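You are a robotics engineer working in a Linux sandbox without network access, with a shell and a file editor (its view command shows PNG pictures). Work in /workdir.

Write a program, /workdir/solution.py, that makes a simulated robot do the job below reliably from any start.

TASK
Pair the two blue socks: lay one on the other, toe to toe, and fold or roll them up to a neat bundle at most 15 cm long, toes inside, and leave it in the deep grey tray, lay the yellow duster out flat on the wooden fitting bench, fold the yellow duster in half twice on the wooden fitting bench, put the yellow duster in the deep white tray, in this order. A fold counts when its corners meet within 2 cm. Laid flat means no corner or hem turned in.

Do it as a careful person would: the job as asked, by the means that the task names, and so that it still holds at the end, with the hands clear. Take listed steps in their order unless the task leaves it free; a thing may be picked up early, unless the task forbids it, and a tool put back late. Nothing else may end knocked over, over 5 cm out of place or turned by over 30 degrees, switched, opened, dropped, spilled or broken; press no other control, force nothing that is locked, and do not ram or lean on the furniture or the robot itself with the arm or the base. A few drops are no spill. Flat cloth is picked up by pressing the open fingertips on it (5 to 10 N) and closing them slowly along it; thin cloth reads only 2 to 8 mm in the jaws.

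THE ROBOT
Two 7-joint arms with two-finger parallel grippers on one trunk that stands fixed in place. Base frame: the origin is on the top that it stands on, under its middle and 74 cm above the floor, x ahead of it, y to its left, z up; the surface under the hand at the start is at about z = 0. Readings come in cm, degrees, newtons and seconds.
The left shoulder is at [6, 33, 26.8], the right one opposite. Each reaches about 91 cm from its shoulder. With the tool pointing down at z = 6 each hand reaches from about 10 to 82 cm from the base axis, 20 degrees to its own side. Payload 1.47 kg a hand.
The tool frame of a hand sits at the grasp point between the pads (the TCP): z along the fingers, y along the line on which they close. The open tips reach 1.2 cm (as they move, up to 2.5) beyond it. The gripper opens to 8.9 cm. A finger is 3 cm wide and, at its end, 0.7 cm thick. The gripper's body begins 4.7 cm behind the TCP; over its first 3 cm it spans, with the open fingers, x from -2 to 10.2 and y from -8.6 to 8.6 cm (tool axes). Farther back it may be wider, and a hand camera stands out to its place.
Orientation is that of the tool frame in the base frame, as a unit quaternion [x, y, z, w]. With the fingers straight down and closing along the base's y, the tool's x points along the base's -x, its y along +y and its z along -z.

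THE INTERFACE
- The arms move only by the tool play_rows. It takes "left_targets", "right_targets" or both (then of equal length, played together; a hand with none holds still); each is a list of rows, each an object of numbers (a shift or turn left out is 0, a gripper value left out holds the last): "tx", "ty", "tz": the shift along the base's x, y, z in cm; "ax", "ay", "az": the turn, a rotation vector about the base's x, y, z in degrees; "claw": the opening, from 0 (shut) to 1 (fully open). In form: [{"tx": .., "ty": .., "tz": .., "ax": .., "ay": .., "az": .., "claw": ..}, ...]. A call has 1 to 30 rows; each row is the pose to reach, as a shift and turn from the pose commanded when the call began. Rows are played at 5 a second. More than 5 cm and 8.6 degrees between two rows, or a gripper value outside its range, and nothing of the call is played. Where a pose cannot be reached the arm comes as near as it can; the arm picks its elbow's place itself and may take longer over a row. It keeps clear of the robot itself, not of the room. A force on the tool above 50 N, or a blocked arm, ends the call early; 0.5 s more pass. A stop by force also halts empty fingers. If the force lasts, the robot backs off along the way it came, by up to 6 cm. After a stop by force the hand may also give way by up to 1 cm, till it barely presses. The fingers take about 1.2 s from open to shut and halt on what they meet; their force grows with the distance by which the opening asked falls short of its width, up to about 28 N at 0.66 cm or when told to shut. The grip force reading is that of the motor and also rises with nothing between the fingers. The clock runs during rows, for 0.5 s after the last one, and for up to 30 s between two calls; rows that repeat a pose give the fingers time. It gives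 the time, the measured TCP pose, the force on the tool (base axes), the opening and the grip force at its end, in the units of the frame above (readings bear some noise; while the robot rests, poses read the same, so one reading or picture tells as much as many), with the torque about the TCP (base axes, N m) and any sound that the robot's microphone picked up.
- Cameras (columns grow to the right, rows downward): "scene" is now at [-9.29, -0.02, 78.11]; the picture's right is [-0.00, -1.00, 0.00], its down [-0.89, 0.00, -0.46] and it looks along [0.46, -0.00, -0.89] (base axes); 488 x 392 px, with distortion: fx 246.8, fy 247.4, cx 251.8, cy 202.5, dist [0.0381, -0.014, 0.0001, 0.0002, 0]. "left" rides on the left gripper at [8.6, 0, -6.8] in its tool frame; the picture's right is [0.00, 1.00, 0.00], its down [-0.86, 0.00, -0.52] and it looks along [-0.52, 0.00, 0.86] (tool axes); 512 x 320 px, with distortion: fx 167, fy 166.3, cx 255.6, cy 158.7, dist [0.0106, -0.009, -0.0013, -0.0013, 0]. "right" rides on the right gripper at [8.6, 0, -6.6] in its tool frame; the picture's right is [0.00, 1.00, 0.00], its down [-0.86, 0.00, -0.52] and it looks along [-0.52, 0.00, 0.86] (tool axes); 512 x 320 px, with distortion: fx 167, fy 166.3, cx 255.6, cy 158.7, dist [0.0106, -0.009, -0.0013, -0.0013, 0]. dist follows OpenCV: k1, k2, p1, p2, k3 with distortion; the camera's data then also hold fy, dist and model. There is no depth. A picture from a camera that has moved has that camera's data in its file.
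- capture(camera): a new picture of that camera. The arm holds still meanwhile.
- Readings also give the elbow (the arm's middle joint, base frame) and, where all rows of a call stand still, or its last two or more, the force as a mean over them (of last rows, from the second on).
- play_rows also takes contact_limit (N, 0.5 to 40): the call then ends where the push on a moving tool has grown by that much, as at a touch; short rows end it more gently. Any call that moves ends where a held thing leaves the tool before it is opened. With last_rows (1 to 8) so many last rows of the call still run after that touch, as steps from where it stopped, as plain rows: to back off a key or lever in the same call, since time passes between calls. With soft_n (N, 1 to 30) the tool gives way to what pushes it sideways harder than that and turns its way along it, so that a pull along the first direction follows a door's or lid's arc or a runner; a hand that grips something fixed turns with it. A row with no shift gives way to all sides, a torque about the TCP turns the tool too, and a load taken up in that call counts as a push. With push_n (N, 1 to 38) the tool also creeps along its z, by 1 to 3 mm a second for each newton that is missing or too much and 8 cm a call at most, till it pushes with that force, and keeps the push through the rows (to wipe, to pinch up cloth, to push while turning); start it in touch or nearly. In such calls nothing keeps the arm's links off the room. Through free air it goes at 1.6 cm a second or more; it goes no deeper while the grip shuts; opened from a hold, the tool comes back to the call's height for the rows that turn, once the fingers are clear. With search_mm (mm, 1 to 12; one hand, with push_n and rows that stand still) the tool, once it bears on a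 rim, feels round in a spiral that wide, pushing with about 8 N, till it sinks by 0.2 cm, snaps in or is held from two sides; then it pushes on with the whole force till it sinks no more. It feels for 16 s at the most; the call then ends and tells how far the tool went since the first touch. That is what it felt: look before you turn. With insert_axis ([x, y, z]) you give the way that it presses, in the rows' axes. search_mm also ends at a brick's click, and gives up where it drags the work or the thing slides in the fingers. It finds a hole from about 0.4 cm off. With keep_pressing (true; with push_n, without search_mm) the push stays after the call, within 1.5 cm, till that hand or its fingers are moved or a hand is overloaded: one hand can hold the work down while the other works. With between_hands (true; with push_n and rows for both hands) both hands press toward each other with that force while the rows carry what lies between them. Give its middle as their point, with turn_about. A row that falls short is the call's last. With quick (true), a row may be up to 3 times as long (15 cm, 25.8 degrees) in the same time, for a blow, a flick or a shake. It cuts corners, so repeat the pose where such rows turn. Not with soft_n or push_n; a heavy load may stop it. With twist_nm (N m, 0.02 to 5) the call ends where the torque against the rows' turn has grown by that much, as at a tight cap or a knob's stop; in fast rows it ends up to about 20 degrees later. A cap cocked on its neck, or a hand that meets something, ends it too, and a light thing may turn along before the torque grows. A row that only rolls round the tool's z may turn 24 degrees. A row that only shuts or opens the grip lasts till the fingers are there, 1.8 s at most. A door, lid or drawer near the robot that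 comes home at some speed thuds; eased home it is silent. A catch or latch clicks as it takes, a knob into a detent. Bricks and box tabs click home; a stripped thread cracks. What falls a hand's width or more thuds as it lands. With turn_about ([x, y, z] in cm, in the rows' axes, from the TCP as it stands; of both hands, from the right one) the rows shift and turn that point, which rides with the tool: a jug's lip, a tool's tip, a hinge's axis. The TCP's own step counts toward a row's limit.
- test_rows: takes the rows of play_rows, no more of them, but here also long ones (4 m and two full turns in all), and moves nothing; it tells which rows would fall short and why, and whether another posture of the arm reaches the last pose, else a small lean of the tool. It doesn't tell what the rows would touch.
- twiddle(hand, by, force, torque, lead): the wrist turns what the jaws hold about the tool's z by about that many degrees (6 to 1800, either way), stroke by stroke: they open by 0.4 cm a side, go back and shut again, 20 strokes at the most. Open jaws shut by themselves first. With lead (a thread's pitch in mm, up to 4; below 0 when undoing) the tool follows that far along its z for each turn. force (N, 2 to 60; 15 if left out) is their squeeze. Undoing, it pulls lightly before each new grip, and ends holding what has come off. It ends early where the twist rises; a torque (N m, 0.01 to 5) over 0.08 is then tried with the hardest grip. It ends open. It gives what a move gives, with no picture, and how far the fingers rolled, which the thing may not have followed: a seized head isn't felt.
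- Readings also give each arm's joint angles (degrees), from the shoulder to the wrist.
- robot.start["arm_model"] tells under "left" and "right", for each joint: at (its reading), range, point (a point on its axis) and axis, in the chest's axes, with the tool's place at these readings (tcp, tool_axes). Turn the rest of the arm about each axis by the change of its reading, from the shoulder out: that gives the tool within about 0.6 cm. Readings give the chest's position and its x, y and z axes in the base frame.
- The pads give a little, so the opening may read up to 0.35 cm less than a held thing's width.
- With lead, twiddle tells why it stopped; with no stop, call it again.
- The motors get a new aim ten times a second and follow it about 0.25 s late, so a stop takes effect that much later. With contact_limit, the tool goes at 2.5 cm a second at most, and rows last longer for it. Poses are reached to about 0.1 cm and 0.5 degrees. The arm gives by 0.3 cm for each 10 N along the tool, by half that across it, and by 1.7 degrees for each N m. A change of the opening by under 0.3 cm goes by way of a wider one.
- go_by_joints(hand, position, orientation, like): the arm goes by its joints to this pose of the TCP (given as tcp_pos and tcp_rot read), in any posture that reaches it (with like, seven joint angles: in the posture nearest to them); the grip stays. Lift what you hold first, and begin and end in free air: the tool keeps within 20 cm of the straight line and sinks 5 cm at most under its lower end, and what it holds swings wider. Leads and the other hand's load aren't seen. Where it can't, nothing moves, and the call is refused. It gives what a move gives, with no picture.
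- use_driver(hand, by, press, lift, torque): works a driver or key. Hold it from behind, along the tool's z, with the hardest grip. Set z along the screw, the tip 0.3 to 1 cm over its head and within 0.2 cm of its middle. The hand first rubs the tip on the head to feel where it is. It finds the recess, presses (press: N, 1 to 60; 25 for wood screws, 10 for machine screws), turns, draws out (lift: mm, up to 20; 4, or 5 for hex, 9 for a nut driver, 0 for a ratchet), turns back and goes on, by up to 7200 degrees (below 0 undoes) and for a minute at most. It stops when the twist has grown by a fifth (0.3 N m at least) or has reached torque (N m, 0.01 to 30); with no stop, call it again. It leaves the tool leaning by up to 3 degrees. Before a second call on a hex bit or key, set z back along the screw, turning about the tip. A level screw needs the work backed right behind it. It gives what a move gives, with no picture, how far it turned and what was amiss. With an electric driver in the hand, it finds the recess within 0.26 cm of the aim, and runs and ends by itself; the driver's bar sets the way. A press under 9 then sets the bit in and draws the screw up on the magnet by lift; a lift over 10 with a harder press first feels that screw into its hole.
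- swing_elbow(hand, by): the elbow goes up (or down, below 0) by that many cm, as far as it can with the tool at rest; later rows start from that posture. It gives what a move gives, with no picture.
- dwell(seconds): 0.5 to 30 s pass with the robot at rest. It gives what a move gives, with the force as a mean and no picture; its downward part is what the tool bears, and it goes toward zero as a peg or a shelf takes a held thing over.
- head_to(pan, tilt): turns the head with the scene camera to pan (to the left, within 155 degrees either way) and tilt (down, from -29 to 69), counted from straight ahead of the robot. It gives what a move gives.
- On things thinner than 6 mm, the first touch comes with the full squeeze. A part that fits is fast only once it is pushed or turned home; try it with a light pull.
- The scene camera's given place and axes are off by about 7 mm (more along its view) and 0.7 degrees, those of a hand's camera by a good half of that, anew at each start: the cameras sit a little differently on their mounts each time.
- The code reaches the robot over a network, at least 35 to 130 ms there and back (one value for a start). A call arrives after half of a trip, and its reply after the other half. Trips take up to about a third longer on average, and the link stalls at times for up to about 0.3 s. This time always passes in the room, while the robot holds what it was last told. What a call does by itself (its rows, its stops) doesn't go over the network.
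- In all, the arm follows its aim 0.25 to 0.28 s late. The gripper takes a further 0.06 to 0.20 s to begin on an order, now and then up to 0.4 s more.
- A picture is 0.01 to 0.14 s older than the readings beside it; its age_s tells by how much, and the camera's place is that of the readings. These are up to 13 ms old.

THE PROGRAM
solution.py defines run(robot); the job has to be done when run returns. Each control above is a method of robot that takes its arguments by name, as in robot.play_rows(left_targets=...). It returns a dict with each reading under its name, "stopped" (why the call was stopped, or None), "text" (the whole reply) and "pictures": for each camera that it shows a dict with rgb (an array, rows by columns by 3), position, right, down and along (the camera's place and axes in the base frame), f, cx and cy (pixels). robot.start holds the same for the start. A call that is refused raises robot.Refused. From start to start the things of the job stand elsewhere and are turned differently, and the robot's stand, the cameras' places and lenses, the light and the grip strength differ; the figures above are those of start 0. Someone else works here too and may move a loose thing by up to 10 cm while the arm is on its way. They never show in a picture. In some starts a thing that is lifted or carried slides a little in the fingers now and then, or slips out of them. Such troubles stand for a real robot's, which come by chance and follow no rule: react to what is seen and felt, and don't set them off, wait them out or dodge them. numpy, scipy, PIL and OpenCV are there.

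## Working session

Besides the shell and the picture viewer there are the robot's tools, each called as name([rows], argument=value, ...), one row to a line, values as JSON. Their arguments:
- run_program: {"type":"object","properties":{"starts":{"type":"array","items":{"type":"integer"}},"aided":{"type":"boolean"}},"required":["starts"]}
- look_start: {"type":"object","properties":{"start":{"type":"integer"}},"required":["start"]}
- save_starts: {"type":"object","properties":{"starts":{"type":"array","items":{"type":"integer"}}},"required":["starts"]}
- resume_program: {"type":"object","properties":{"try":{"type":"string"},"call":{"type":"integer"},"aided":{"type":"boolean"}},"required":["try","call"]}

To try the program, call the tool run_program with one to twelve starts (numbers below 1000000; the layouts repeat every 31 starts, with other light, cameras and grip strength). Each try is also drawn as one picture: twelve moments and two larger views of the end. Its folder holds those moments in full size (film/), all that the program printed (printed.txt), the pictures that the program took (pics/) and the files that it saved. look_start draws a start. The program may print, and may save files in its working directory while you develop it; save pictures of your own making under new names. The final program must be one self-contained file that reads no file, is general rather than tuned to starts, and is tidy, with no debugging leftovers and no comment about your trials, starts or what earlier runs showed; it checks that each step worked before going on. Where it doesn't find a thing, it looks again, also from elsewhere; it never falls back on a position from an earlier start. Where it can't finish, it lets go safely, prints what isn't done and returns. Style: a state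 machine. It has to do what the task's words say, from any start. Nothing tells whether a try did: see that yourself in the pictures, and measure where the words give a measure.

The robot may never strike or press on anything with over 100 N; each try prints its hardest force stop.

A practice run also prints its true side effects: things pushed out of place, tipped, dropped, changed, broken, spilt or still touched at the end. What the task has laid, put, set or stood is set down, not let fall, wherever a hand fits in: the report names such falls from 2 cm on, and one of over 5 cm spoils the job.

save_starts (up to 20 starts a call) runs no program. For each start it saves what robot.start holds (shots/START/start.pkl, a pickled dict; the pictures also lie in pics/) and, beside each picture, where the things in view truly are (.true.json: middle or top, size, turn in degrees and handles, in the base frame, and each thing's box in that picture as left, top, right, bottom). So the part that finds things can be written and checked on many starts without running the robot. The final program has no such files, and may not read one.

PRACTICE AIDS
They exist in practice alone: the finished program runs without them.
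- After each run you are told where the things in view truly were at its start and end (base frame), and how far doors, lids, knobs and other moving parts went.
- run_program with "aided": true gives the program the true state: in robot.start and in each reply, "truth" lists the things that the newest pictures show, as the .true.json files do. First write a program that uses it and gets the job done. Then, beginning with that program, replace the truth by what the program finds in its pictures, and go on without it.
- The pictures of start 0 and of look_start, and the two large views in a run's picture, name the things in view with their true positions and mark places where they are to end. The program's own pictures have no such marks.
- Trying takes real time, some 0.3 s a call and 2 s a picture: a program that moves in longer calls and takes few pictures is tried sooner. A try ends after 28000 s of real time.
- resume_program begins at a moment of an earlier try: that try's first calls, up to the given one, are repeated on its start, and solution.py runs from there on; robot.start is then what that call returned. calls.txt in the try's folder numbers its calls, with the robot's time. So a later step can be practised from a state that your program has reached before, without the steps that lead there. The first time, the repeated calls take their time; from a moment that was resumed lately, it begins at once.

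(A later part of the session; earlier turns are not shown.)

```bash
cd /workdir; cat src/d_plans.py src/z_run.py
```

```text
# --------------------------------------------------------------------------------------------
# Plans for the duster
# --------------------------------------------------------------------------------------------

SIDE = 30.0                 # room to allow for the laid-out duster
RUN_UP = 5.0                # how far its hem is dragged when it is laid
HANG = 30.0                 # height at which it is held up
CRUMPLED = 330.0            # while it covers less than this, its outline tells little
CORNER_JAWS = 4.0           # opening for a pinch at a corner
SIDE_IN = 1.2               # how far from the hem beside it a corner is pinched
SKEW = 1.25                 # by which the first fold is laid askew, since the outer layer needs more length in the second
SPRING_BACK = 0.7           # by which the first fold falls short when its crease runs along the duster's longer side
TWIST = 0.35                # by which the hand on the side that it is laid toward goes further, and the other less far
SWERVE = {True: np.array([0.0, -0.05]), False: np.array([0.1, 0.6])}    # aim of the second fold, onward and toward the hems,
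                                                                        # by whether its crease runs along the longer side
SCOOP_ROOM = 5.2            # how far a hem has to be from a tray to be taken
RIM_ROOM = 0.5              # how far the gripper is to stay from a tray's walls


@dataclass
class Flap:
    """How layers of cloth are taken by their edge and let go again."""
    bite: float             # from the edge to the finger that presses on them
    top: float              # the most that they may stand over the bench
    press: float            # how far they are pressed down
    thickness: float        # in the shut jaws
    short: float = 0.0      # how far short of the edge's place the jaws stop
    height: float = 2.0     # of the fingertips when they let go
    lean: float = 0.0       # of the fingers then, back toward the crease
    jaws: float = 4.0       # the opening that lets go
    sink: float = 0.3       # by which the finger outside them is lower than the place where they were felt
    overhang: float = 0.5   # how far outside them it starts
    askew: float = 0.0      # the angle between the way that the jaws close and the cloth's sides

    @property
    def opening(self):
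        return self.bite + self.overhang

    def hanging(self, length):
        """How far something of a length hangs down from the jaws."""
        return length - self.bite + 1.0

    def grip(self, hand, edge, inward, side):
        return unwound(hand, Pose(edge + inward * (self.bite - self.overhang) / 2, 0.0, heading(inward) + side))


FLAT = Flap(bite=4.5, top=1.0, press=0.3, thickness=0.6, short=4.25, height=1.8, jaws=4.5, overhang=0.8)
HALVED = Flap(bite=6.5, top=1.5, press=0.45, thickness=1.1, short=6.5, height=2.4, overhang=1.3)
QUARTERED = Flap(bite=7.0, top=3.6, press=0.4, thickness=1.4, height=2.4, jaws=6.0, sink=0.2, overhang=0.9, askew=45.0)
TOES = Flap(bite=4.0, top=1.8, press=0.3, thickness=0.6, short=4.0, height=2.0, lean=30.0)
HEELS = Flap(bite=5.5, top=3.0, press=0.35, thickness=1.0, short=3.5, height=3.0, lean=20.0, sink=0.35)
BUNDLE = Flap(bite=8.0, top=4.0, press=0.5, thickness=1.8, height=2.2, sink=0.5)


def corner_grip(corner, toward, turn_side):
    """The pinch at a corner that closes across the hem which leads most nearly toward a heading."""
    hem = max((turned(corner.inward, a) for a in (-45, 45)), key=lambda leg: leg @ toward)
    close = np.sqrt(2) * corner.inward - hem
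    return Pose(corner.xy + close * (CORNER_JAWS / 2 - 0.5) + hem * SIDE_IN, 0.0, heading(hem * turn_side))


def path_score(room, hand, grip, path):
    """How well one arm can pinch and then follow a path: zero at best."""
    return 3 * min(room.margin(hand, grip, alone=True) - 1.0, 0.0) + room.ease_of({hand: grip}, {hand: path})


def upright_margin(room, hand, xy, axis):
    """The margin for pinching at points with the camera one way or the other along an axis."""
    return np.max([room.margin(hand, unwound(hand, Pose(xy, 0.0, heading(axis * side)))) for side in (-1, 1)], axis=0)


def carry_margin(room, hand, xy, z, axis):
    """The same for carrying, where the hand may lean at a small cost."""
    leans = [room.leaning(hand, unwound(hand, Pose(xy, z, heading(axis * side)))) for side in (-1, 1)]
    return np.max([np.minimum(margin, 1.0) - norm(lean) / 60 for lean, margin in leans], axis=0)


def pair_score(room, stages):
    """How well both arms can take the poses of a two-handed move. The first poses are pinches."""
    scores = []
    for number, poses in enumerate(stages):
        if number == 0:
            scores += [3 * np.minimum(room.margin(hand, pose), 1.0) - 3 for hand, pose in poses.items()]
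        else:
            leans = {hand: room.leaning(hand, pose) for hand, pose in poses.items()}
            scores += [3 * np.minimum(margin, 0.0) - norm(lean) / 30 for lean, margin in leans.values()]
            poses = {hand: replace(pose, lean=leans[hand][0]) for hand, pose in poses.items()}
        scores.append(np.minimum(room.apart(poses) - 3.0, 0.0))
    return np.min(np.broadcast_arrays(*scores), axis=0)


class Sites:
    """Places where both hands can lay the duster out and fold it, with a score for each."""

    def __init__(self, room, keep=500):
        x, y, angle = (v.ravel() for v in np.meshgrid(np.arange(10.0, 75.0, 2.0), np.arange(-45.0, 60.0, 2.0), np.arange(0.0, 360.0, 7.5)))
        centre, ahead = np.stack([x, y], -1), unit(angle)
        across = left_of(ahead) * np.sign(ahead[:, :1])
        use = (across[:, 1] > 0.45) & (room.free(centre) > SIDE / 2)
        centre, ahead, across = centre[use], ahead[use], across[use]
        rim = [(a, b) for a in np.linspace(-SIDE / 2 - RUN_UP / 2, SIDE / 2, 7) for b in np.linspace(-SIDE / 2, SIDE / 2, 7)]
        clear = np.min([room.free(centre + ahead * a + across * b) for a, b in rim], axis=0)
        use = clear > 1.0
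        centre, ahead, across, clear = centre[use], ahead[use], across[use], clear[use]

        def both(margin, along, *z):
            return np.min([margin(room, hand, centre + ahead * along + across * SIGN[hand] * (SIDE / 2 - SIDE_IN), *z, across)
                           for hand in HANDS], axis=0)

        def scoop_room(end):
            first, second = ([room.off_trays(centre + (ahead * along + across * side) * SIDE / 2) for side in (-aside, aside)]
                             for along, aside in ((end, 0.9), (-end / 2, 1.0)))
            return np.minimum(np.min(first, axis=0), np.max(second, axis=0)) - SCOOP_ROOM

        pinch = [both(upright_margin, end * (SIDE / 2 - 1.5)) for end in (1, -1)]
        reach = [both(carry_margin, end * (SIDE / 2 - 2.0), 1.0) for end in (1, -1)]
        lay = np.minimum(both(carry_margin, -SIDE / 2 - RUN_UP, HANG), reach[0])
        fold = np.maximum(np.min([pinch[0], reach[1], scoop_room(1)], axis=0), np.min([pinch[1], reach[0], scoop_room(-1)], axis=0))
        score = (3 * lay + 3 * np.minimum(fold, 1.0) + np.clip(pinch, -3.0, 2.5).sum(axis=0) / 2
                 + 0.7 * np.minimum(clear, 6.0) + 2 * across[:, 1])
        best = np.concatenate([np.nonzero(way)[0][np.argsort(-score[way])[:keep // 2]] for way in (ahead[:, 0] > 0, ahead[:, 0] <= 0)])
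        self.centre, self.ahead, self.across = centre[best], ahead[best], across[best]
        self.score = score[best] - score.max(initial=-np.inf)


@dataclass
class Spread:
    """How to take the duster by two corners and lay it out."""
    grips: dict
    turns: dict
    centre: np.ndarray
    ahead: np.ndarray
    across: np.ndarray
    height: float = HANG    # at which it is carried there

    def held(self, along, z, gap):
        return {hand: Pose(self.centre + self.ahead * along + self.across * SIGN[hand] * gap / 2, z, self.turns[hand]) for hand in HANDS}

    def hanging(self, gap):
        return self.held(-SIDE / 2 - RUN_UP, HANG, gap)

    def carry(self, grips):
        """The paths from the pinches to where the duster hangs."""
        hem = grips["left"].xy - grips["right"].xy
        gap, swing = norm(hem) - 1.0, wrap(heading(self.across) - heading(hem))
        hang, paths = self.hanging(gap), {hand: [] for hand in HANDS}
        for share, z in ((0.0, 3.0), (0.4, min(self.height, HANG - 5.0)), (0.7, self.height), (1.0, self.height), (1.0, HANG)):
            poses = {hand: grips[hand].toward(hang[hand], share) for hand in HANDS}
            middle = (poses["left"].xy + poses["right"].xy) / 2
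            for hand in HANDS:
                paths[hand].append(Pose(middle + unit(heading(hem) + share * swing) * SIGN[hand] * gap / 2, z, poses[hand].turn))
        return paths

    def lay(self, gap):
        """The paths that trail the hanging duster onto the bench."""
        start, end = -SIDE / 2 - RUN_UP, SIDE / 2 - 1.5
        steps = ((start + 3.0, HANG - 4.5), (end - 17.0, 17.0), (end - 3.0, 3.5), (end, 0.9))
        return {hand: [self.held(along, z, gap)[hand] for along, z in steps] for hand in HANDS}

    def ease(self, room):
        carry, lay, taut = self.carry(self.grips), self.lay(SIDE - 3.0), self.hanging(SIDE - 1.0)
        return room.ease_of(self.grips, {hand: [*carry[hand], taut[hand], *lay[hand]] for hand in HANDS}) - (HANG - self.height) / 10


def spreads(room, sites, corners, body, trust):
    """The most promising ways to lay the duster out by the corner for each hand, each as its rough score, the
    part of it that does not depend on the arms' reach, and the plan. body is the side on which most of it lies."""
    hem = direction(corners["left"].xy - corners["right"].xy)
    swing = wrap(heading(sites.across) - heading(hem))
    flipped = body * cross(sites.across, sites.ahead) > 0
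    for sides in ((-1, -1), (1, -1), (1, 1), (-1, 1)):
        grips = {hand: unwound(hand, corner_grip(corners[hand], -SIGN[hand] * hem, side)) for hand, side in zip(HANDS, sides)}
        pinch = pair_score(room, [grips])
        if pinch < -4 or min(room.off_rims(grip, CORNER_JAWS) for grip in grips.values()) < 0:
            continue
        turns = {hand: wrap(heading(sites.across), grips[hand].turn + swing, 180.0) for hand in HANDS}
        ways = Spread(grips, turns, sites.centre, sites.ahead, sites.across)
        hang = ways.hanging(norm(grips["left"].xy - grips["right"].xy) - 1.0)
        halfway = {hand: replace(grips[hand].toward(hang[hand], 0.4), z=CLEAR) for hand in HANDS}
        merit = pinch + sites.score + trust - 4.0 * flipped - np.abs(swing) / 90 - norm(hang["left"].xy - grips["left"].xy) / 60
        score = merit + 2 * pair_score(room, [grips, halfway, hang, ways.held(SIDE / 2 - 1.5, 1.0, SIDE - 2 * SIDE_IN)])
        for i in np.argsort(-score)[:4]:
            yield score[i], merit[i], Spread(grips, {hand: turns[hand][i] for hand in HANDS}, sites.centre[i], sites.ahead[i], sites.across[i])


def plan_spread(room, sites, shape, corners, doubtful):
    """The best way to lay the duster out by two corners; None if there is none. At best they are two of its own
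    that share a hem, but one of its own with any other opens it further. Corners near the doubtful points have been tried."""
    ways = []
    for left, right in permutations(corners, 2):
        hem, qualities = left.xy - right.xy, (left.quality(), right.quality())
        body = np.sign(cross(hem, shape.centre - left.xy))
        beyond = np.max(-body * cross(direction(hem), shape.outline - left.xy))
        fit = min(qualities) > 0.2 or max(qualities) > 0.4 and shape.area > CRUMPLED
        if fit and 19 < norm(hem) < 33 and direction(hem)[1] > 0.1 and beyond < 7.0:
            runs = (left.legs[1], right.legs[0]) if body < 0 else (left.legs[0], right.legs[1])
            trust = (8 * np.prod(qualities) + 3 * max(qualities) + 3 * min(min(runs) / norm(hem), 1.0) - max(beyond - 2.0, 0.0)
                     - 2 * sum(norm(corner.xy - xy) < 4.0 for corner in (left, right) for xy in doubtful))
            ways += spreads(room, sites, {"left": left, "right": right}, body, trust)
    plans = []
    for _, merit, plan in sorted(ways, key=lambda way: -way[0])[:8]:
        for height in (HANG, 22.0, 15.0):
            ease = replace(plan, height=height).ease(room)
            if ease > -3.5 and merit > -9.0:
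                plans.append((merit + 2 * ease, replace(plan, height=height)))
                break
    return best(plans)[1] if plans else None


def fold_path(grip, goal, end_height, end_lean=0.0):
    """The arc along which a pinched hem is carried over to a goal."""
    way = goal - grip.xy
    return [Pose(grip.xy + way * share, max(rise * norm(way), end_height + lift), grip.turn,
                 grip.lean * (1 - share) - direction(way) * end_lean * share)
            for share, rise, lift in ((0.03, 0.0, 1.5), (0.25, 0.28, 0.0), (0.5, 0.38, 0.0), (0.75, 0.28, 0.0), (0.95, 0.0, 2.0), (1.0, 0.0, 0.0))]


@dataclass
class Halving:
    """How both hands carry a hem over, and which way the second fold is to go after that."""
    over: np.ndarray
    second: np.ndarray
    grips: dict
    goals: dict
    targets: dict           # the corners on which the hem is to land
    half: Box


def plan_halving(room, corners):
    """The best way to make the first fold, with its score, which includes the second fold and the way to the tray."""
    plans, scores = [], tray_scores(room, room.trays["white"], QUARTERED, np.full(2, SIDE * 2 / 3))
    scores = {way: score - max(scores.values()) for way, score in scores.items()}
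    for i, order in product(range(4), (1, -1)):
        sources = dict(zip(HANDS, (corners[i].xy, corners[(i + 1) % 4].xy)[::order]))
        targets = dict(zip(HANDS, (corners[i - 1].xy, corners[(i + 2) % 4].xy)[::order]))
        hem, way = sources["left"] - sources["right"], sum(targets[hand] - sources[hand] for hand in HANDS) / 2
        over, inside = direction(way), {hand: -SIGN[hand] * direction(hem) * SIDE_IN for hand in HANDS}
        if direction(hem)[1] < 0.2:
            continue
        half = Box(sum(targets.values()) / 2 - way / 4, heading(hem), np.array([norm(hem), norm(way) / 2]))
        onward, second = best((plan_flap(room, HALVED, half.centre - along / 2, direction(along), half.centre + along / 2)[0]
                               + plan_stow(room, QUARTERED, half.centre + along / 2 + way / 4, -direction(along + way), scores)[0] / 2,
                               direction(along)) for along in (hem, -hem))
        short = FLAT.short - SPRING_BACK * (norm(hem) > norm(way))
        goals = {hand: targets[hand] + inside[hand] - over * (short + TWIST * np.sign(inside[hand] @ second)) + second * SKEW for hand in HANDS}
        for sides in product((-90, 90), repeat=2):
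            grips = {hand: FLAT.grip(hand, sources[hand] + inside[hand], over, side) for hand, side in zip(HANDS, sides)}
            paths = {hand: fold_path(grips[hand], goals[hand], FLAT.height) for hand in HANDS}
            rims = min(room.off_rims(grip, FLAT.opening) for grip in grips.values())
            score = pair_score(room, [grips] + [{hand: paths[hand][k] for hand in HANDS} for k in (2, -1)])
            plans.append((score + onward + 10 * min(rims - RIM_ROOM, 0.0), Halving(over, second, grips, goals, targets, half)))
    return best(plans)


def plan_flap(room, flap, edge, inward, place):
    """The best way to carry an edge over to a place: its score, the hand, the grip and the goal."""
    plans, goal = [], place - direction(place - edge) * flap.short
    for hand, side in product(HANDS, (-90, 90)):
        grip = flap.grip(hand, edge, inward, side)
        rims = room.off_rims(replace(grip, lean=inward * 8.0), flap.opening)
        score = path_score(room, hand, grip, fold_path(grip, goal, flap.height, flap.lean)) + 10 * min(rims - RIM_ROOM, 0.0)
        plans.append((score - abs(grip.roll(hand)) / 300, hand, grip, goal))
    return best(plans)


def plan_drag(room, corner):
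    """The best way to pull the duster along by a corner, so that it opens and comes to lie where
    both hands reach it: its score, the hand, the pinch and the pose at which the pull ends."""
    ends = Grid((40.0, 10.0), 48.0, 4.0).points.reshape(-1, 2)
    ends = ends[(room.free(ends) > 5.0) & (norm(ends - corner.xy) > 20.0)]
    length, way = norm(ends - corner.xy), direction(ends - corner.xy)
    leftward = way[:, 1:] > 0
    tails = (ends - 24.0 * way + aside * left_of(way) for aside in (-14.0, 0.0, 14.0))
    reach = np.mean([np.min([upright_margin(room, "left", np.where(leftward, ends, tail), way),
                             upright_margin(room, "right", np.where(leftward, tail, ends), way), np.full(len(ends), 3.0)], axis=0)
                     for tail in tails], axis=0)
    lying = np.min([room.free(ends - way * back) - width for back, width in ((0, 6), (8, 10), (16, 14), (24, 14))], axis=0)
    passing = np.min([room.off_obstacles(ends - way * length[:, None] * share) for share in np.linspace(0, 0.8, 9)], axis=0)
    score = (1.5 * reach + 0.6 * np.minimum(lying, 0.0) + 0.3 * np.minimum(passing - 12.0, 0.0)
             - 1.5 * (way @ corner.inward) + 2 * np.abs(way[:, 1]) - np.abs(length - 38.0) / 12)
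    plans = []
    for hand in HANDS:
        for leg, side in ((45, 1), (45, -1), (-45, 1), (-45, -1)):
            grip = unwound(hand, corner_grip(corner, turned(corner.inward, leg), side))
            end = Pose(ends, 1.0, grip.turn + wrap(heading(-way) - heading(corner.inward)))
            margins = [room.leaning(hand, replace(end, z=z), alone=True)[1] for z in (1.0, CLEAR)]
            total = score + 8 * (min(room.margin(hand, grip, alone=True), room.off_rims(grip, CORNER_JAWS), 0.5) + np.minimum(np.min(margins, axis=0), 0.5))
            plans.append((total.max() - abs(grip.roll(hand)) / 300, hand, grip, end.at(total.argmax())))
    return best(plans)


# --------------------------------------------------------------------------------------------
# Plans for the socks and the trays
# --------------------------------------------------------------------------------------------

TOE_GRIP = (3.9, 2.7)       # back from the toe and toward the sole: the sock hangs straight from there
TOE_JAWS = 3.0
TOE_SHRINK = 0.6            # by which the pinch leaves a toe shorter
TOES_SHORT = 6.0            # how far short of the cuffs the toes are laid
TOES_ASIDE = 2.0            # and how far toward the heels' side


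def hanging_path(grip, rise, place, lay):
    """Peels a sock off the bench along one heading, and lays it down along another with its held end at a place."""
    up = [(1, 4, 5), (9, 12, 15), (22, 25, 30), (32, 37, 45)]
    down = [(35, 37, 45), (35, 35.5, 45), (20, 21.5, 35), (7, 8.5, 25), (0, 1.2, 20)]
    return [Pose(start.xy + unit(way) * along, z, start.turn, unit(way) * lean)
            for start, way, steps in ((grip, rise, up), (place, lay, down)) for along, z, lean in steps]


@dataclass
class Stack:
    """How one hand lays the upper sock on the lower."""
    hand: str
    grip: Pose
    upper: Sock
    lower: Sock

    def path(self, grip):
        upper, lower = self.upper, self.lower
        place = Pose(lower.on_foot(*TOE_GRIP) + lower.foot * TOE_SHRINK, 0.0, grip.turn + wrap(heading(lower.chord) - heading(upper.chord)))
        return hanging_path(grip, heading(upper.chord), place, heading(lower.chord))

    def cramped(self, room):
        """The socks whose toes lie too near a tray, each with the hand's lean there and the other sock."""
        ends = ((self.lower, 20.0, self.upper), (self.upper, 0.0, self.lower))
        return [(sock, lean, other) for sock, lean, other in ends if toe_room(room, sock, lean) < RIM_ROOM]


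def plan_stack(room, socks):
    """The best way to lay one sock on the other."""
    plans = []
    for hand, side, (upper, lower) in product(HANDS, (-90, 90), (socks, socks[::-1])):
        plan = Stack(hand, unwound(hand, Pose(upper.on_foot(*TOE_GRIP), 0.0, heading(upper.chord) + side)), upper, lower)
        score = path_score(room, hand, plan.grip, plan.path(plan.grip)) + min(room.free(lower.shape.outline).min(), 6.0) / 2
        plans.append((score - abs(plan.grip.roll(hand)) / 300, plan))
    return best(plans)[1]


def plan_lay_out(room, end, inward, sock):
    """The best way to take a sock by an end and lay it out where it lay before: the hand, the pinch and the path."""
    plans = []
    for hand, side in product(HANDS, (-90, 90)):
        grip = unwound(hand, Pose(end + inward * 2.5, 0.0, heading(inward) + side))
        place = Pose(sock.on_foot(*TOE_GRIP), 0.0, grip.turn + wrap(heading(sock.chord) - heading(inward)))
        path = hanging_path(grip, heading(inward), place, heading(sock.chord))
        plans.append((path_score(room, hand, grip, path) + 10 * min(room.off_rims(grip, TOE_JAWS), 0.0), hand, grip, path))
    return best(plans)[1:]


def toe_room(room, sock, lean, shift=np.zeros(2)):
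    """How far the gripper is from the trays when it holds a sock's toe on the bench."""
    return room.off_rims(Pose(sock.on_foot(*TOE_GRIP) + shift, 0.0, heading(sock.chord) + 90, sock.chord * lean), TOE_JAWS)


def plan_draw(room, sock, lean, other):
    """The best way to draw a sock along by its cuff till its toe has room: the hand, the pinch and the shift."""
    shifts = (np.arange(2.0, 12.0)[:, None, None] * unit(heading(sock.chord) + np.arange(-30.0, 31.0, 5.0))).reshape(-1, 2)
    outlines = sock.shape.outline[::5] + shifts[:, None]
    score = (5 * np.minimum(toe_room(room, sock, lean, shifts - 0.5 * direction(shifts)), RIM_ROOM + 0.2) - norm(shifts) / 5
             + np.minimum(room.free(outlines).min(axis=1), 0.5) - np.abs(cross(sock.chord, shifts)) / 3
             + 2 * np.minimum(other.shape.distance(outlines).min(axis=1), 0.8))
    plans = []
    for hand in HANDS:
        xy = sock.cuff - sock.leg * 2.5
        grip = room.within_reach(hand, Pose(xy, 0.0, heading(xy - SHOULDER[hand][:2])))
        total = score + 3 * np.minimum(room.leaning(hand, grip.shifted(shifts, 1.0), alone=True)[1], 0.0) + path_score(room, hand, grip, [grip])
        plans.append((total.max(), hand, grip, shifts[total.argmax()]))
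    return best(plans)[1:]


def lay_path(place, inward, hanging):
    """Lowers what hangs from the jaws and draws it back, so that it comes to lie along inward from a place in a tray."""
    steps = ((hanging - 1.2, max(hanging + 2.5, 10.0)), (hanging - 1.2, hanging + 1.1), (max(hanging - 4.8, 0.4 * hanging), hanging - 0.8))
    return [*(replace(place, xy=place.xy + inward * ahead, z=z) for ahead, z in steps), place]


def plan_place(room, hand, tray, flap, size, side):
    """The best way to lay something that is held by an edge square in a tray: its score, the pose at which it
    is let go, and the way that it lies from there. size is its extent from that edge on, and across that."""
    slack = np.maximum((TRAY_SIDE - size * np.cos(np.radians(flap.askew))) / 2 - 1.5, 0.0)
    along, across, angle, tilt = (v.ravel() for v in np.meshgrid(*(np.linspace(-1, 1, 5) * most for most in slack),
                                                                 tray.angle + flap.askew + np.arange(4) * 90.0, np.arange(-20.0, 21.0, 5.0)))
    inward, turn = unit(angle), angle + side
    xy = tray.centre + inward * (along + flap.bite - (size[0] + flap.thickness) / 2)[:, None] + left_of(inward) * across[:, None]
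    poses = unwound(hand, Pose(xy, flap.height, turn, unit(turn) * tilt[:, None]))
    *way_in, _ = lay_path(poses, inward, flap.hanging(size[0]))
    margin = np.min([room.margin(hand, pose, alone=True) for pose in (*way_in, poses, replace(poses, z=CLEAR))], axis=0)
    rims = room.off_rims(poses.shifted(-inward * (flap.jaws - flap.thickness) / 2), flap.jaws)
    score = (3 * np.minimum(margin - 0.5, 0.0) + 5 * np.minimum(rims - RIM_ROOM, 0.0) - np.abs(tilt) / 10 - np.hypot(along + 0.8, across) / 3
             - np.abs(poses.roll(hand)) / 300)
    return score.max(), poses.at(score.argmax()), inward[score.argmax()]


def tray_scores(room, tray, flap, size):
    """How well each hand, with its camera to either side, can lay something in a tray."""
    return {(hand, side): plan_place(room, hand, tray, flap, size, side)[0] for hand, side in product(HANDS, (-90, 90))}


def plan_stow(room, flap, edge, inward, scores):
    """The best way to take something by an edge to the tray that has these scores: its score, the hand, the grip and the camera's side."""
    plans = []
    for (hand, side), score in scores.items():
        grip = flap.grip(hand, edge, inward, side)
        rims = room.off_rims(replace(grip, lean=inward * 12.0), flap.opening)
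        score += path_score(room, hand, grip, [grip.shifted(up=CLEAR)]) + 10 * min(rims - RIM_ROOM, 0.0)
        plans.append((score - abs(grip.roll(hand)) / 300, hand, grip, side))
    return best(plans)


def plan_rest(room, hand, near, z):
    """The pose at a height over the clear place near a point on which a hand can best set cloth down."""
    xy = Grid(near, 60.0, 3.0).points.reshape(-1, 2)
    poses = Pose(xy, 1.0, heading(xy - SHOULDER[hand][:2]))
    margin = np.minimum(room.margin(hand, poses, alone=True), room.leaning(hand, replace(poses, z=z), alone=True)[1])
    return replace(poses.at(np.argmax(np.minimum(room.free(xy), 14.0) + 5 * np.minimum(margin, 0.5) - norm(xy - near) / 10)), z=z)


def run(robot):
    job = Job(robot)
    state, attempts, setbacks = job.survey, Counter(), []
    while state:
        name = state.__name__
        attempts[name] += 1
        if attempts[name] > ATTEMPTS.get(name, np.inf) or len(setbacks) > SETBACKS:
            print(f"Giving up at {name}." + (f" Last setback: {setbacks[-1]}." if setbacks else ""))
            break
        try:
            state = state()
            job.arms.leeway = 0.0
        except (Setback, ValueError) as setback:
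            setbacks.append(setback)
            if isinstance(setback, NoWay) and state == job.inspection:
                job.arms.leeway = min(job.arms.leeway + 1.0, 3.0)
            job.put_down()
            state = job.inspection
    undone = [*STEPS[job.done:], *dict.fromkeys(job.flaws)]
    print("Not done: " + "; ".join(undone) + "." if undone else "The job is done.")
```

```bash
cd /workdir; cat src/c_arms.py; cat dev/e26.py dev/plan.txt dev/rr.sh
```

```text
# --------------------------------------------------------------------------------------------
# Arms
# --------------------------------------------------------------------------------------------

PRESS = 0.45                # how far a pinch presses beyond the first touch
EMPTY = 0.15                # shut jaws that read less hold nothing


class Arms:
    """Moves, pinches and looks with either hand or both. Paths are given as {hand: [Pose, ...]}."""

    def __init__(self, robot):
        self.robot = robot
        self.room = None
        self.reading = robot.start
        self.aim = {hand: self.measured(hand) for hand in HANDS}
        self.opening = {hand: OPEN for hand in HANDS}
        self.leeway = 0.0       # how much of the arms' safety margin may be used up
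        self.mount_errors = {hand: [] for hand in HANDS}

    def measured(self, hand):
        return np.array(self.reading[hand + "_tcp_pos"], float), Rotation.from_quat(self.reading[hand + "_tcp_rot"])

    def joints(self, hand):
        return np.array(self.reading[hand + "_joint angles"], float)

    def arm(self, hand):
        return Arm.at_joints(hand, self.joints(hand))

    def force(self, hand):
        return np.array(self.reading.get(hand + "_mean force", self.reading[hand + "_ft_force"]), float)

    def width(self, hand):
        return float(self.reading[hand + "_gripper_width"])

    def holds(self, hand):
        return self.opening[hand] == 0.0

    def pose(self, hand):
        """The pose that a hand was told to take, with its turn counted the way that its wrist is wound."""
        pose = Pose.of_tool(*self.aim[hand], self.opening[hand])
        return replace(pose, turn=wrap(pose.turn, pose.turn - pose.roll(hand) + SIGN[hand] * self.joints(hand)[6]))

    def poses(self):
        return {hand: self.pose(hand) for hand in HANDS}

    def move(self, control, goals, **arguments):
        """Calls one of the robot's controls and returns why it stopped short of the goals, if it did."""
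        try:
            self.reading = control(**arguments)
        except self.robot.Refused as refusal:
            raise NoWay(f"a move was refused: {refusal}")
        stopped = self.reading["stopped"]
        for hand in set(HANDS) - set(goals):
            if norm(self.measured(hand)[0] - self.aim[hand][0]) > 0.8:
                self.aim[hand] = self.measured(hand)
        for hand, goal in goals.items():
            position, rotation = self.measured(hand)
            miss = norm(position - goal.tcp(self.opening[hand]))
            astray = stopped or miss > 0.8 or np.degrees((rotation * goal.rotation().inv()).magnitude()) > 3
            self.aim[hand] = (position, rotation) if astray else (goal.tcp(self.opening[hand]), goal.rotation())
            if miss > 2.0 and not stopped:
                stopped = f"the {hand} hand fell short"
        return stopped

    def play(self, rows, openings=None, **options):
        """Plays rows of poses, as many for each hand, with the jaws' opening for each row if it is to
        change. Returns why they were stopped, if they were."""
        def row(hand, pose, opening):
            position, rotation = self.aim[hand]
            values = (*(pose.tcp(opening) - position), *(pose.rotation() * rotation.inv()).as_rotvec(degrees=True), opening / OPEN)
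            return dict(zip(("tx", "ty", "tz", "ax", "ay", "az", "claw"), map(float, values)))

        rows = {hand: list(zip(poses, repeat(self.opening[hand]) if openings is None else openings)) for hand, poses in rows.items()}
        for first in range(0, len(next(iter(rows.values()))), 30):
            part = {hand: steps[first:first + 30] for hand, steps in rows.items()}
            targets = {hand + "_targets": [row(hand, *step) for step in steps] for hand, steps in part.items()}
            self.opening.update({hand: steps[-1][1] for hand, steps in part.items()})
            stopped = self.move(self.robot.play_rows, {hand: steps[-1][0] for hand, steps in part.items()}, **targets, **options)
            if stopped:
                return stopped
        return None

    def steer(self, rows, most_drift, **options):
        """Plays rows as far as they keep the arms clear, and sets elbows right on the way where they drift."""
        stalls = 0
        while stalls < 3:
            counts = {hand: self.safe_rows(hand, rows[hand], most_drift, alone=len(rows) == 1) for hand in rows}
            count = min(counts.values())
            stopped = self.play({hand: rows[hand][:count] for hand in rows}, **options)
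            rows, stalls = {hand: rows[hand][count:] for hand in rows}, 1 if count else stalls + 1
            if stopped or not any(rows.values()):
                return stopped
            for hand in rows:
                if counts[hand] == count and stalls < 3:
                    self.set_elbow(hand, self.room.swivel[hand] + (stalls - 1) * SWIVEL / 2)
        raise NoWay("an arm would touch something")

    def safe_rows(self, hand, rows, most_drift, alone):
        """How many of the rows can be played before the elbow has to be set right."""
        postures = follow(hand, self.joints(hand), rows, self.opening[hand])
        arm, unclear = Arm.at_joints(hand, postures), ~self.clear(hand, postures, alone)
        drift = np.abs(arm.swivel() - self.room.swivel[hand])
        if not unclear.any() and drift.max() < max(drift[0] + 3.0, most_drift):
            return len(rows)
        return np.argmax(np.r_[unclear, True] | np.r_[False, (drift > 10.0) & (arm.tip[:, 2] > 2.5)])

    def set_elbow(self, hand, swivel):
        """Brings an elbow to a swivel, in steps so small that the hand stays where it is."""
        pose = self.pose(hand)
        for _ in range(6):
            start, lack = self.joints(hand), swivel - self.arm(hand).swivel()
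            if abs(lack) < 4.0:
                return
            between = swivel - lack + np.clip(lack, -13.0, 13.0)
            ends = self.room.postures(hand, replace(pose, swivel=between - self.room.swivel[hand]), self.opening[hand])
            step = min(ends - start, key=lambda step: np.abs(step).max())
            posture = follow(hand, start + step * min(25.0 / np.abs(step).max(), 1.0), [pose], self.opening[hand])[0]
            if np.abs(posture - start).max() > 35.0 or not self.clear(hand, sweep(start, posture), alone=True).all():
                return
            self.swing(hand, pose, posture)
            if np.abs(self.joints(hand) - start).max() < 3.0:
                return

    def glide(self, paths, step=4.4):
        """Moves through the poses, step cm a row at most. Both hands pass their poses together."""
        stopped = self.steer(self.room.rows(self.poses(), paths, step), 22.0)
        if stopped:
            raise Setback(stopped)

    def feel(self, goals, step, force):
        """Moves toward the goals until a hand meets that much resistance; tells whether one did."""
        rows = in_rows(self.poses(), {hand: [goal] for hand, goal in goals.items()}, step)
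        stopped = self.steer(rows, np.inf, contact_limit=force)
        if stopped and "as much as was asked" not in stopped:
            raise Setback(stopped)
        return bool(stopped)

    def clear(self, hand, postures, alone):
        """Which postures keep an arm off the walls, and if it moves alone also off the other arm."""
        now, then, other = self.arm(hand), Arm.at_joints(hand, postures), self.arm(OTHER[hand])
        off_other = then.gap(other) + self.leeway > min(now.gap(other) - 0.5, -3.0)
        off_walls = self.room.off_walls(then) + self.leeway > np.minimum(self.room.off_walls(now) - 0.2, -0.6)
        return off_walls.all(axis=-1) & (off_other | (not alone))

    def swing(self, hand, goal, posture):
        """Goes to a pose by the joints."""
        if not self.clear(hand, sweep(self.joints(hand), posture), alone=True).all():
            raise NoWay(f"the {hand} arm would touch something")
        stopped = self.move(self.robot.go_by_joints, {hand: goal}, hand=hand, position=goal.tcp(self.opening[hand]).tolist(),
                            orientation=goal.rotation().as_quat().tolist(), like=posture.tolist())
        if stopped:
            raise Setback(stopped)

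    def itinerary(self, legs):
        """How cramped it is to take the hands to poses one after the other, and the swings that do it."""
        joints, total, swings = {hand: self.joints(hand) for hand in HANDS}, 0.0, []
        for hand, goal in legs:
            ends = self.room.postures(hand, goal, self.opening[hand])
            if norm(Arm.at_joints(hand, ends[0]).centres - Arm.at_joints(hand, joints[hand]).centres).max() > 1.5:
                cramp, way = self.room.route(hand, joints[hand], ends, Arm.at_joints(OTHER[hand], joints[OTHER[hand]]))
                swings += [(hand, Arm.at_joints(hand, stop).pose(self.opening[hand]), stop) for stop in way[:-1]] + [(hand, goal, way[-1])]
                total, joints[hand] = total + cramp, way[-1]
        return total, swings

    def rise(self, jaws):
        """Lifts the hands clear of the bench and sets their jaws. A hand that is held back by the robot's own parts slants toward home."""
        def paths(aside):
            return {hand: [replace(now.shifted(direction(self.room.home[hand].xy - now.xy) * aside * (now.z > TRAY_HEIGHT)), z=max(now.z, CLEAR))]
                    for hand, now in self.poses().items() if hand in hands}

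        hands = [hand for hand, now in self.poses().items() if now.z < CLEAR - 1.5 or jaws[hand] != self.opening[hand]]
        self.opening.update(jaws)
        if hands:
            try:
                self.glide(paths(0.0))
            except Setback:
                self.glide(paths(6.0))

    def travel(self, goals, openings=()):
        """Takes hands through free air to their goals, one after the other, and a hand without one home."""
        goals = {hand: self.room.within_reach(hand, replace(goal, z=max(goal.z, CLEAR))) for hand, goal in goals.items()}
        goals = {**self.room.home, **goals}
        self.rise({**self.opening, **dict(openings)})
        plans = []
        for by_home, (first, second) in product((0, 1), OTHER.items()):
            plans.append(self.itinerary([(second, self.room.home[second])] * by_home + [(first, goals[first]), (second, goals[second])]))
            if plans[-1][0] < 3 * STOP:
                break
        for hand, goal, posture in min(plans, key=lambda plan: plan[0])[1]:
            try:
                self.swing(hand, goal, posture)
            except NoWay:
                self.glide({hand: [unwound(hand, goal)]})

    def run_jaws(self, poses, openings):
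        stopped = self.play(poses, openings)
        if stopped:
            raise Setback(stopped)

    def set_jaws(self, poses, opening, rest=1):
        """Slowly opens or closes the jaws with the fingertips kept at their height, then rests for some rows."""
        now = min(max(self.width(hand) for hand in poses), OPEN)
        openings = [*np.linspace(now, opening, 2 + int(abs(opening - now) / 0.9)), *[opening] * rest]
        self.run_jaws({hand: [pose] * len(openings) for hand, pose in poses.items()}, openings)

    def touch(self, grips, top):
        """Lowers the fingertips onto cloth that is no higher than top; returns how high each hand met it."""
        self.glide({hand: [replace(grip, z=top + 0.3)] for hand, grip in grips.items()}, 3.0)
        heights = {}
        for hand, grip in grips.items():
            self.feel({hand: replace(grip, z=-0.3)}, 0.4, 3.5)
            heights[hand] = Pose.of_tool(*self.measured(hand), self.opening[hand]).z
        return heights

    def pinch(self, grips, top, press=PRESS):
        """Presses the open fingertips on cloth and closes them along it."""
        heights = self.touch(grips, top)
        self.set_jaws({hand: replace(grip, z=max(heights[hand] - press, 0.03)) for hand, grip in grips.items()}, 0.0, rest=2)
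        self.check_hold(grips)

    def scoop(self, grips, inward, flap):
        """Takes layers of cloth by their edge: one fingertip presses them down and stays, while the
        other sweeps the edge in along the bench."""
        heights = self.touch(grips, flap.top)

        def pose(hand, width):
            tilt = min(np.degrees(np.arcsin(np.clip((heights[hand] - flap.sink) / (width + FINGER_END), 0.0, 1.0))), 22.0)
            return by_finger(grips[hand].xy + inward * flap.opening / 2, heights[hand] - flap.press, inward, grips[hand].turn, tilt, width)

        widths = [*np.linspace(flap.opening, flap.thickness, 2 + int((flap.opening - flap.thickness) / 0.4)), *[flap.thickness] * 4]
        down = in_rows(self.poses(), {hand: [pose(hand, flap.opening)] * 2 for hand in grips}, 0.5)
        self.run_jaws(down, None)
        self.run_jaws({hand: [pose(hand, width) for width in widths] for hand in grips}, widths[:-4] + [0.0] * 4)
        self.check_hold(grips)

    def check_hold(self, hands):
        for hand in hands:
            if self.width(hand) < EMPTY:
                raise Setback(f"the {hand} hand holds nothing")

    def let_go(self, hands, opening):
        poses = {hand: self.pose(hand) for hand in hands}
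        self.set_jaws(poses, opening)
        self.glide({hand: [pose.shifted(up=3), pose.shifted(up=8)] for hand, pose in poses.items()}, 2.7)

    def open_from(self, hand, still, opening):
        """Opens the jaws so that the finger on one side stays where it is."""
        pose, now = self.pose(hand), self.width(hand)
        across = pose.axes()[1] * np.sign(pose.axes()[1][:2] @ still)
        widths = [*np.linspace(now, opening, 2 + int((opening - now) / 0.6)), opening]
        self.run_jaws({hand: [pose.shifted(across[:2] * (now - width) / 2, across[2] * (now - width) / 2) for width in widths]}, widths)

    def scene(self, pan, tilt=66.0):
        self.move(self.robot.head_to, {}, pan=pan, tilt=tilt)
        return self.picture("scene")

    def picture(self, camera):
        view = View(self.robot.capture(camera=camera)["pictures"][camera])
        if camera != "scene":
            self.correct(view, camera)
            view.block(self.arm(OTHER[camera]))
            for base in SHOULDER.values():
                view.block(Balls([[*base[:2], z] for z in (3, 9, 15, 21, 27)], [6.0, 6.0, 6.5, 8.5, 10.0]))
        if self.room:
            view.balance(self.room.bench)
        return view

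    def correct(self, view, hand):
        tcp, rotation = self.measured(hand)
        if self.opening[hand] > 2.5:
            error = view.mount_error(tcp, rotation, self.width(hand))
            if error is not None:
                self.mount_errors[hand].append(error)
        if self.mount_errors[hand]:
            view.position = view.position + rotation.apply(np.median(self.mount_errors[hand], axis=0))
        view.block_fingers(tcp, rotation, self.width(hand))

    def lookouts(self, hand, box):
        """The best poses from which a hand's camera has a box on the bench in view, clear of its fingers, each with its cost."""
        height, slant, roll = (v.ravel() for v in np.meshgrid((36.0, 44.0), np.arange(-24.0, 33.0, 8.0), np.arange(-135.0, 136.0, 22.5)))
        now, outward = self.pose(hand), direction(box.centre - SHOULDER[hand][:2])
        turn = heading(outward) + roll
        poses = Pose(np.zeros(2), 0.0, turn, unit(turn) * 13.0 + outward * slant[:, None])
        camera = raised(box.centre - outward * (height * np.tan(np.radians(slant)))[:, None], height)
        tool = np.stack(poses.axes(), -2)
        tip = camera - poses.tcp(OPEN) - CAMERA_IN_TOOL @ tool
        poses = replace(poses, xy=tip[:, :2], z=tip[:, 2])
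        right, down, along = np.einsum("ct,ntb,nmb->cnm", CAMERA_AXES, tool, raised(box.corners(), 0.0) - camera[:, None])
        cut = np.max([np.abs(right) - 1.4 * along, -down - 0.88 * along, down - 0.13 * along], axis=(0, 2))
        costs = (np.maximum(cut, 0.0) + height / 8 + np.abs(slant) / 4 + np.abs(turn - now.turn) / 90 + norm(poses.xy - now.xy) / 40
                 - 100 * np.minimum(self.room.margin(hand, poses, alone=True) - 1.5, 0.0))
        return [(costs[i], hand, poses.at(i)) for i in np.argsort(costs)[:4]]

    def look(self, box):
        """A picture of a part of the bench from above; by the hand that is holding something, if one is."""
        holding = [hand for hand in HANDS if self.holds(hand)]
        least, choice = np.inf, None
        for cost, hand, pose in sorted(chain(*(self.lookouts(hand, box) for hand in holding or HANDS)), key=lambda option: option[0]):
            if cost + 2 * STOP < least:
                ends = self.room.postures(hand, pose, OPEN)
                cost += 2 * self.room.route(hand, self.joints(hand), ends, self.room.idle[OTHER[hand]])[0]
                least, choice = min((least, choice), (cost, (hand, pose)), key=lambda option: option[0])
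        hand, pose = choice
        self.travel({hand: pose, OTHER[hand]: self.room.aside(OTHER[hand], box, self.room.arm(hand, pose))}, {} if holding else {hand: OPEN})
        return self.picture(hand)
CAP=560; PEEK[0]=False
def set_order(J,c):
    u=J.folds[1]; s=(c[:,:2]-c[:,:2].mean(0))@u>0; to,fr=[sorted([i for i in range(4) if s[i]==k],key=lambda i:c[i,2]) for k in(True,False)]
    J.order=[to[0],to[1],fr[1],fr[0]]
def main(r):
    Q=eval(open('/workdir/dev/plan.txt').read()).get(START,{}); setvar(Q); C1=[None]
    def survey(J):
        R,b=known_room(); J.room=J.arms.room=R; J.places['duster']=b; J.arms.travel({})
        if len(R.trays)<2: J.find_trays()
        J.find_tray=lambda n:R.trays[n]
        return J.inspect_duster
    if Q.get('DUSTER'): Job.survey=survey
    def accept(J,shape): log('R WOULD RESTART',shape.box.size,round(shape.area)); return shape.area<2.6*J.halving.half.size.prod()/2**len(J.folds)
    if not Q.get('RESTART'): Job.accept=accept
    def force(J,nxt):
        if nxt==J.fold_in_quarter: C1[0]=true_corners(r)
        if len(J.folds)==2 and LAST[0] in('fold_in_quarter','stow_duster'):
            keep=J.folds
            if LAST[0]=='fold_in_quarter': set_order(J,C1[0])
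            report(J,r,LAST[0][:4]+' '+('S' if 2*J.halving.half.size[1]>J.halving.half.size[0] else 'L'),False); J.folds=keep
        return None if r.t>CAP else nxt
    FORCE[0]=force; real_run(r)
{}
#!/bin/bash
# rr.sh RUN: result lines of each start
cd /workdir; for d in runs/$1_start*; do s=${d##*start}; echo "--- $s L$((s%31)) $(grep -o ' t[0-9][0-9.]* ' $d/log.txt | tail -1) $(grep '^== ' $d/log.txt | grep -vE 'inspect|look|tray' | sed 's/== //; s/_duster//; s/fold_in_//; s/_socks/S/' | tr '\n' ' ')"; grep -E "^(R |SETBACK|\w*Error|NOIRON|${2:-XXX})" $d/log.txt | cut -c1-170; done
```

```bash
cd /workdir; dev/rr.sh 040 | cut -c1-200; grep -h "SETBACK" runs/0[23]*_start*/log.txt runs/04*_start*/log.txt | sed 's/[-0-9.]\+/N/g' | cut -c1-90 | sort | uniq -c | sort -rn | head -30; ls runs | tail -15
```

```text
--- 591 L2  t457.9  survey draw_sock stackS fold_toes fold_heels stowS drag spread spread half quarter stow 
R fold S m1.5 u 1.4,1.5,0.9 v -0.0,0.4,0.2 z 0.3,0.7,1.2,1.8 top 3.6 size 15.3,15.4 area 224
R stow S m1.7 u 0.8,1.5,0.8 v 0.3,0.9,1.4 z 0.7,0.8,1.1,2.3 top 3.7 size 15.1,15.4 area 216
--- 592 L3  t388.7  survey draw_sock draw_sock stackS fold_toes fold_heels stowS drag spread half quarter stow 
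R WOULD RESTART [28.86 14.87] 412
R fold S m1.8 u 1.1,1.7,0.3 v 0.0,-0.5,0.7 z 0.3,0.7,1.3,1.9 top 3.6 size 15.3,15.7 area 230
R stow S m2.2 u 1.1,2.1,0.4 v 0.5,0.0,1.4 z 0.7,0.9,1.1,1.5 top 3.9 size 15.4,15.5 area 223
--- 594 L5  t163.0  survey draw_sock lay_out_sock lay_out_sock lay_out_sock lay_out_sock 
SETBACK a move was refused: row 1 steps farther than a row can; nothing moved
SETBACK the left hand fell short
SETBACK the left hand fell short
SETBACK the left hand fell short
SETBACK the left hand fell short
--- 599 L10  t501.3  survey draw_sock draw_sock draw_sock stackS fold_toes fold_heels stowS drag spread spread half quarter stow 
R fold S m1.7 u 1.1,1.7,0.1 v 0.4,-0.2,-0.5 z 0.3,0.8,1.2,2.1 top 3.4 size 15.4,15.6 area 229
R stow S m1.9 u 1.3,1.9,0.6 v 0.6,-0.4,-0.1 z 0.7,0.7,1.1,2.6 top 3.6 size 15.5,15.8 area 220
--- 601 L12  t448.8  survey draw_sock draw_sock stackS fold_toes fold_heels stowS drag spread half quarter stow 
R fold S m1.6 u 1.0,1.6,0.2 v -0.1,-0.1,-0.2 z 0.3,0.8,1.7,2.5 top 3.1 size 15.5,15.5 area 228
R stow S m1.9 u 1.2,1.9,0.5 v -0.2,0.0,0.5 z 0.7,1.0,1.3,2.8 top 3.7 size 15.5,15.0 area 217
--- 602 L13  t474.9  survey draw_sock draw_sock stackS fold_toes fold_heels stowS drag spread spread half quarter stow 
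R WOULD RESTART [30.08 14.38] 397
R fold S m1.9 u 1.4,1.7,1.2 v 0.4,1.0,-0.1 z 0.3,0.8,1.6,2.5 top 4.1 size 15.3,16.2 area 230
R stow S m1.9 u 1.7,1.8,1.8 v 0.4,0.7,0.2 z 0.7,0.7,1.1,2.9 top 3.9 size 14.6,15.0 area 208
--- 606 L17  t452.1  survey draw_sock draw_sock stackS fold_toes fold_heels stowS drag spread half quarter stow 
R fold S m1.9 u 0.6,1.6,-0.3 v 0.7,-0.4,-0.2 z 0.3,0.9,1.4,2.7 top 3.2 size 15.5,15.5 area 230
R stow S m2.9 u 1.1,2.8,1.7 v 0.9,-0.5,0.3 z 0.7,1.0,0.9,2.7 top 3.9 size 15.3,15.8 area 221
--- 607 L18  t393.1  survey draw_sock draw_sock stackS fold_toes fold_heels stowS drag spread half quarter stow 
R fold S m2.2 u 0.7,2.1,0.8 v 0.3,-0.6,-0.6 z 0.4,0.9,1.1,2.1 top 3.6 size 15.4,15.4 area 229
R stow S m3.0 u 1.3,3.0,1.8 v 1.6,0.3,1.1 z 0.7,0.7,0.7,1.7 top 3.7 size 15.6,15.7 area 228
--- 610 L21  t413.2  survey draw_sock draw_sock stackS fold_toes fold_heels stowS drag spread half quarter stow 
R fold S m1.1 u 1.0,0.2,-0.0 v 0.1,0.4,-0.3 z 0.3,1.0,1.5,2.1 top 3.9 size 14.6,15.4 area 219
R stow S m1.4 u 1.4,0.6,0.3 v -0.1,-0.1,-0.1 z 0.7,1.1,1.9,2.5 top 3.5 size 14.4,15.2 area 207
--- 612 L23  t462.7  survey draw_sock stackS fold_toes fold_heels stowS drag spread spread half quarter stow 
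R fold S m2.4 u 1.2,2.4,0.3 v -0.1,-0.4,-0.3 z 0.3,0.7,1.1,2.1 top 3.4 size 15.7,15.4 area 231
R stow S m2.7 u 1.6,2.7,1.3 v 0.8,-0.3,0.6 z 0.7,0.8,0.7,2.4 top 3.9 size 15.9,15.1 area 224
--- 617 L28  t429.5  survey draw_sock stackS fold_toes fold_heels stowS drag spread half quarter stow stow 
R fold S m2.3 u 1.5,-0.3,1.3 v -0.0,-1.5,-0.2 z 0.5,1.2,2.4,2.0 top 3.7 size 15.7,15.5 area 227
SETBACK stopped in row 16 (left hand): the arm was blocked (hand on something outside); the commanded pose is now the measured one
R stow S m1.9 u 1.7,0.1,1.5 v 0.1,-0.8,0.1 z 0.3,0.9,2.5,1.5 top 3.5 size 15.5,15.5 area 222
R stow S m2.0 u 1.3,-0.5,1.2 v 0.6,-0.3,0.4 z 0.7,1.2,4.8,2.2 top 4.8 size 15.5,15.2 area 214
--- 619 L30  t428.7  survey draw_sock draw_sock stackS fold_toes fold_heels stowS drag spread spread half quarter stow 
R fold S m1.7 u 1.4,1.4,1.0 v 0.4,-0.2,-1.3 z 0.3,0.8,1.8,2.5 top 3.8 size 14.9,15.5 area 225
R stow S m1.7 u 1.6,1.3,1.1 v 0.1,-0.4,-1.2 z 0.7,0.7,1.5,2.9 top 3.5 size 14.7,15.7 area 218
     26 SETBACK the right hand fell short
     26 SETBACK stopped (right hand): the arm was blocked (forearm on something outside); the comm
     21 SETBACK the right arm would touch the other
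     21 SETBACK stopped in row N (right hand): the arm was blocked (forearm on something outside);
     16 SETBACK the trays cannot be found
     16 SETBACK no clear view of the grey tray
     12 SETBACK the right arm would touch a wall
     12 SETBACK the left hand holds nothing
     10 SETBACK the white tray is not where it was
      8 SETBACK stopped in row N (right hand): the arm was blocked; the commanded pose is now the 
      8 SETBACK a move was refused: it found no way there; nothing moved
      7 SETBACK the left hand fell short
      6 SETBACK the duster moved
      6 SETBACK stopped (right hand): the arm was blocked; the commanded pose is now the measured 
      5 SETBACK stopped in row N (left hand): the force on the tool passed its limit at N N (the r
      4 SETBACK the grey tray is not where it was
      4 SETBACK stopped in row N (right hand): the force on the tool passed its limit at N N (the 
      4 SETBACK stopped in row N (left hand): the held thing left the tool; the commanded pose is 
      4 SETBACK stopped (right hand): the force on the tool passed its limit at N N (the readings 
      4 SETBACK no clear view of the duster
      3 SETBACK the right hand holds nothing
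      3 SETBACK stopped in row N (right hand): the held thing left the tool; the commanded pose is
      3 SETBACK stopped in row N (left hand): the arm was blocked (hand on the other arm); the com
      3 SETBACK stopped (right hand): the arm was blocked (upper arm on something outside); the co
      3     log('SETBACK',e); fails+=N; JNput_down(); state=JNsurvey if name=='survey' else JNinsp
      2 SETBACK stopped in row N (left hand): the arm was blocked (hand on something outside); the
      1 SETBACK the left arm would touch the other
      1 SETBACK stopped in row N (right hand): the arm was blocked (hand on something outside); th
      1 SETBACK stopped in row N (left hand): the arm was blocked; the commanded pose is now the m
      1 SETBACK stopped (right hand): the arm was blocked (arm near the robot's body); the command
039_start577
039_start578
039_start584
040_start591
040_start592
040_start594
040_start599
040_start601
040_start602
040_start606
040_start607
040_start610
040_start612
040_start617
040_start619
```

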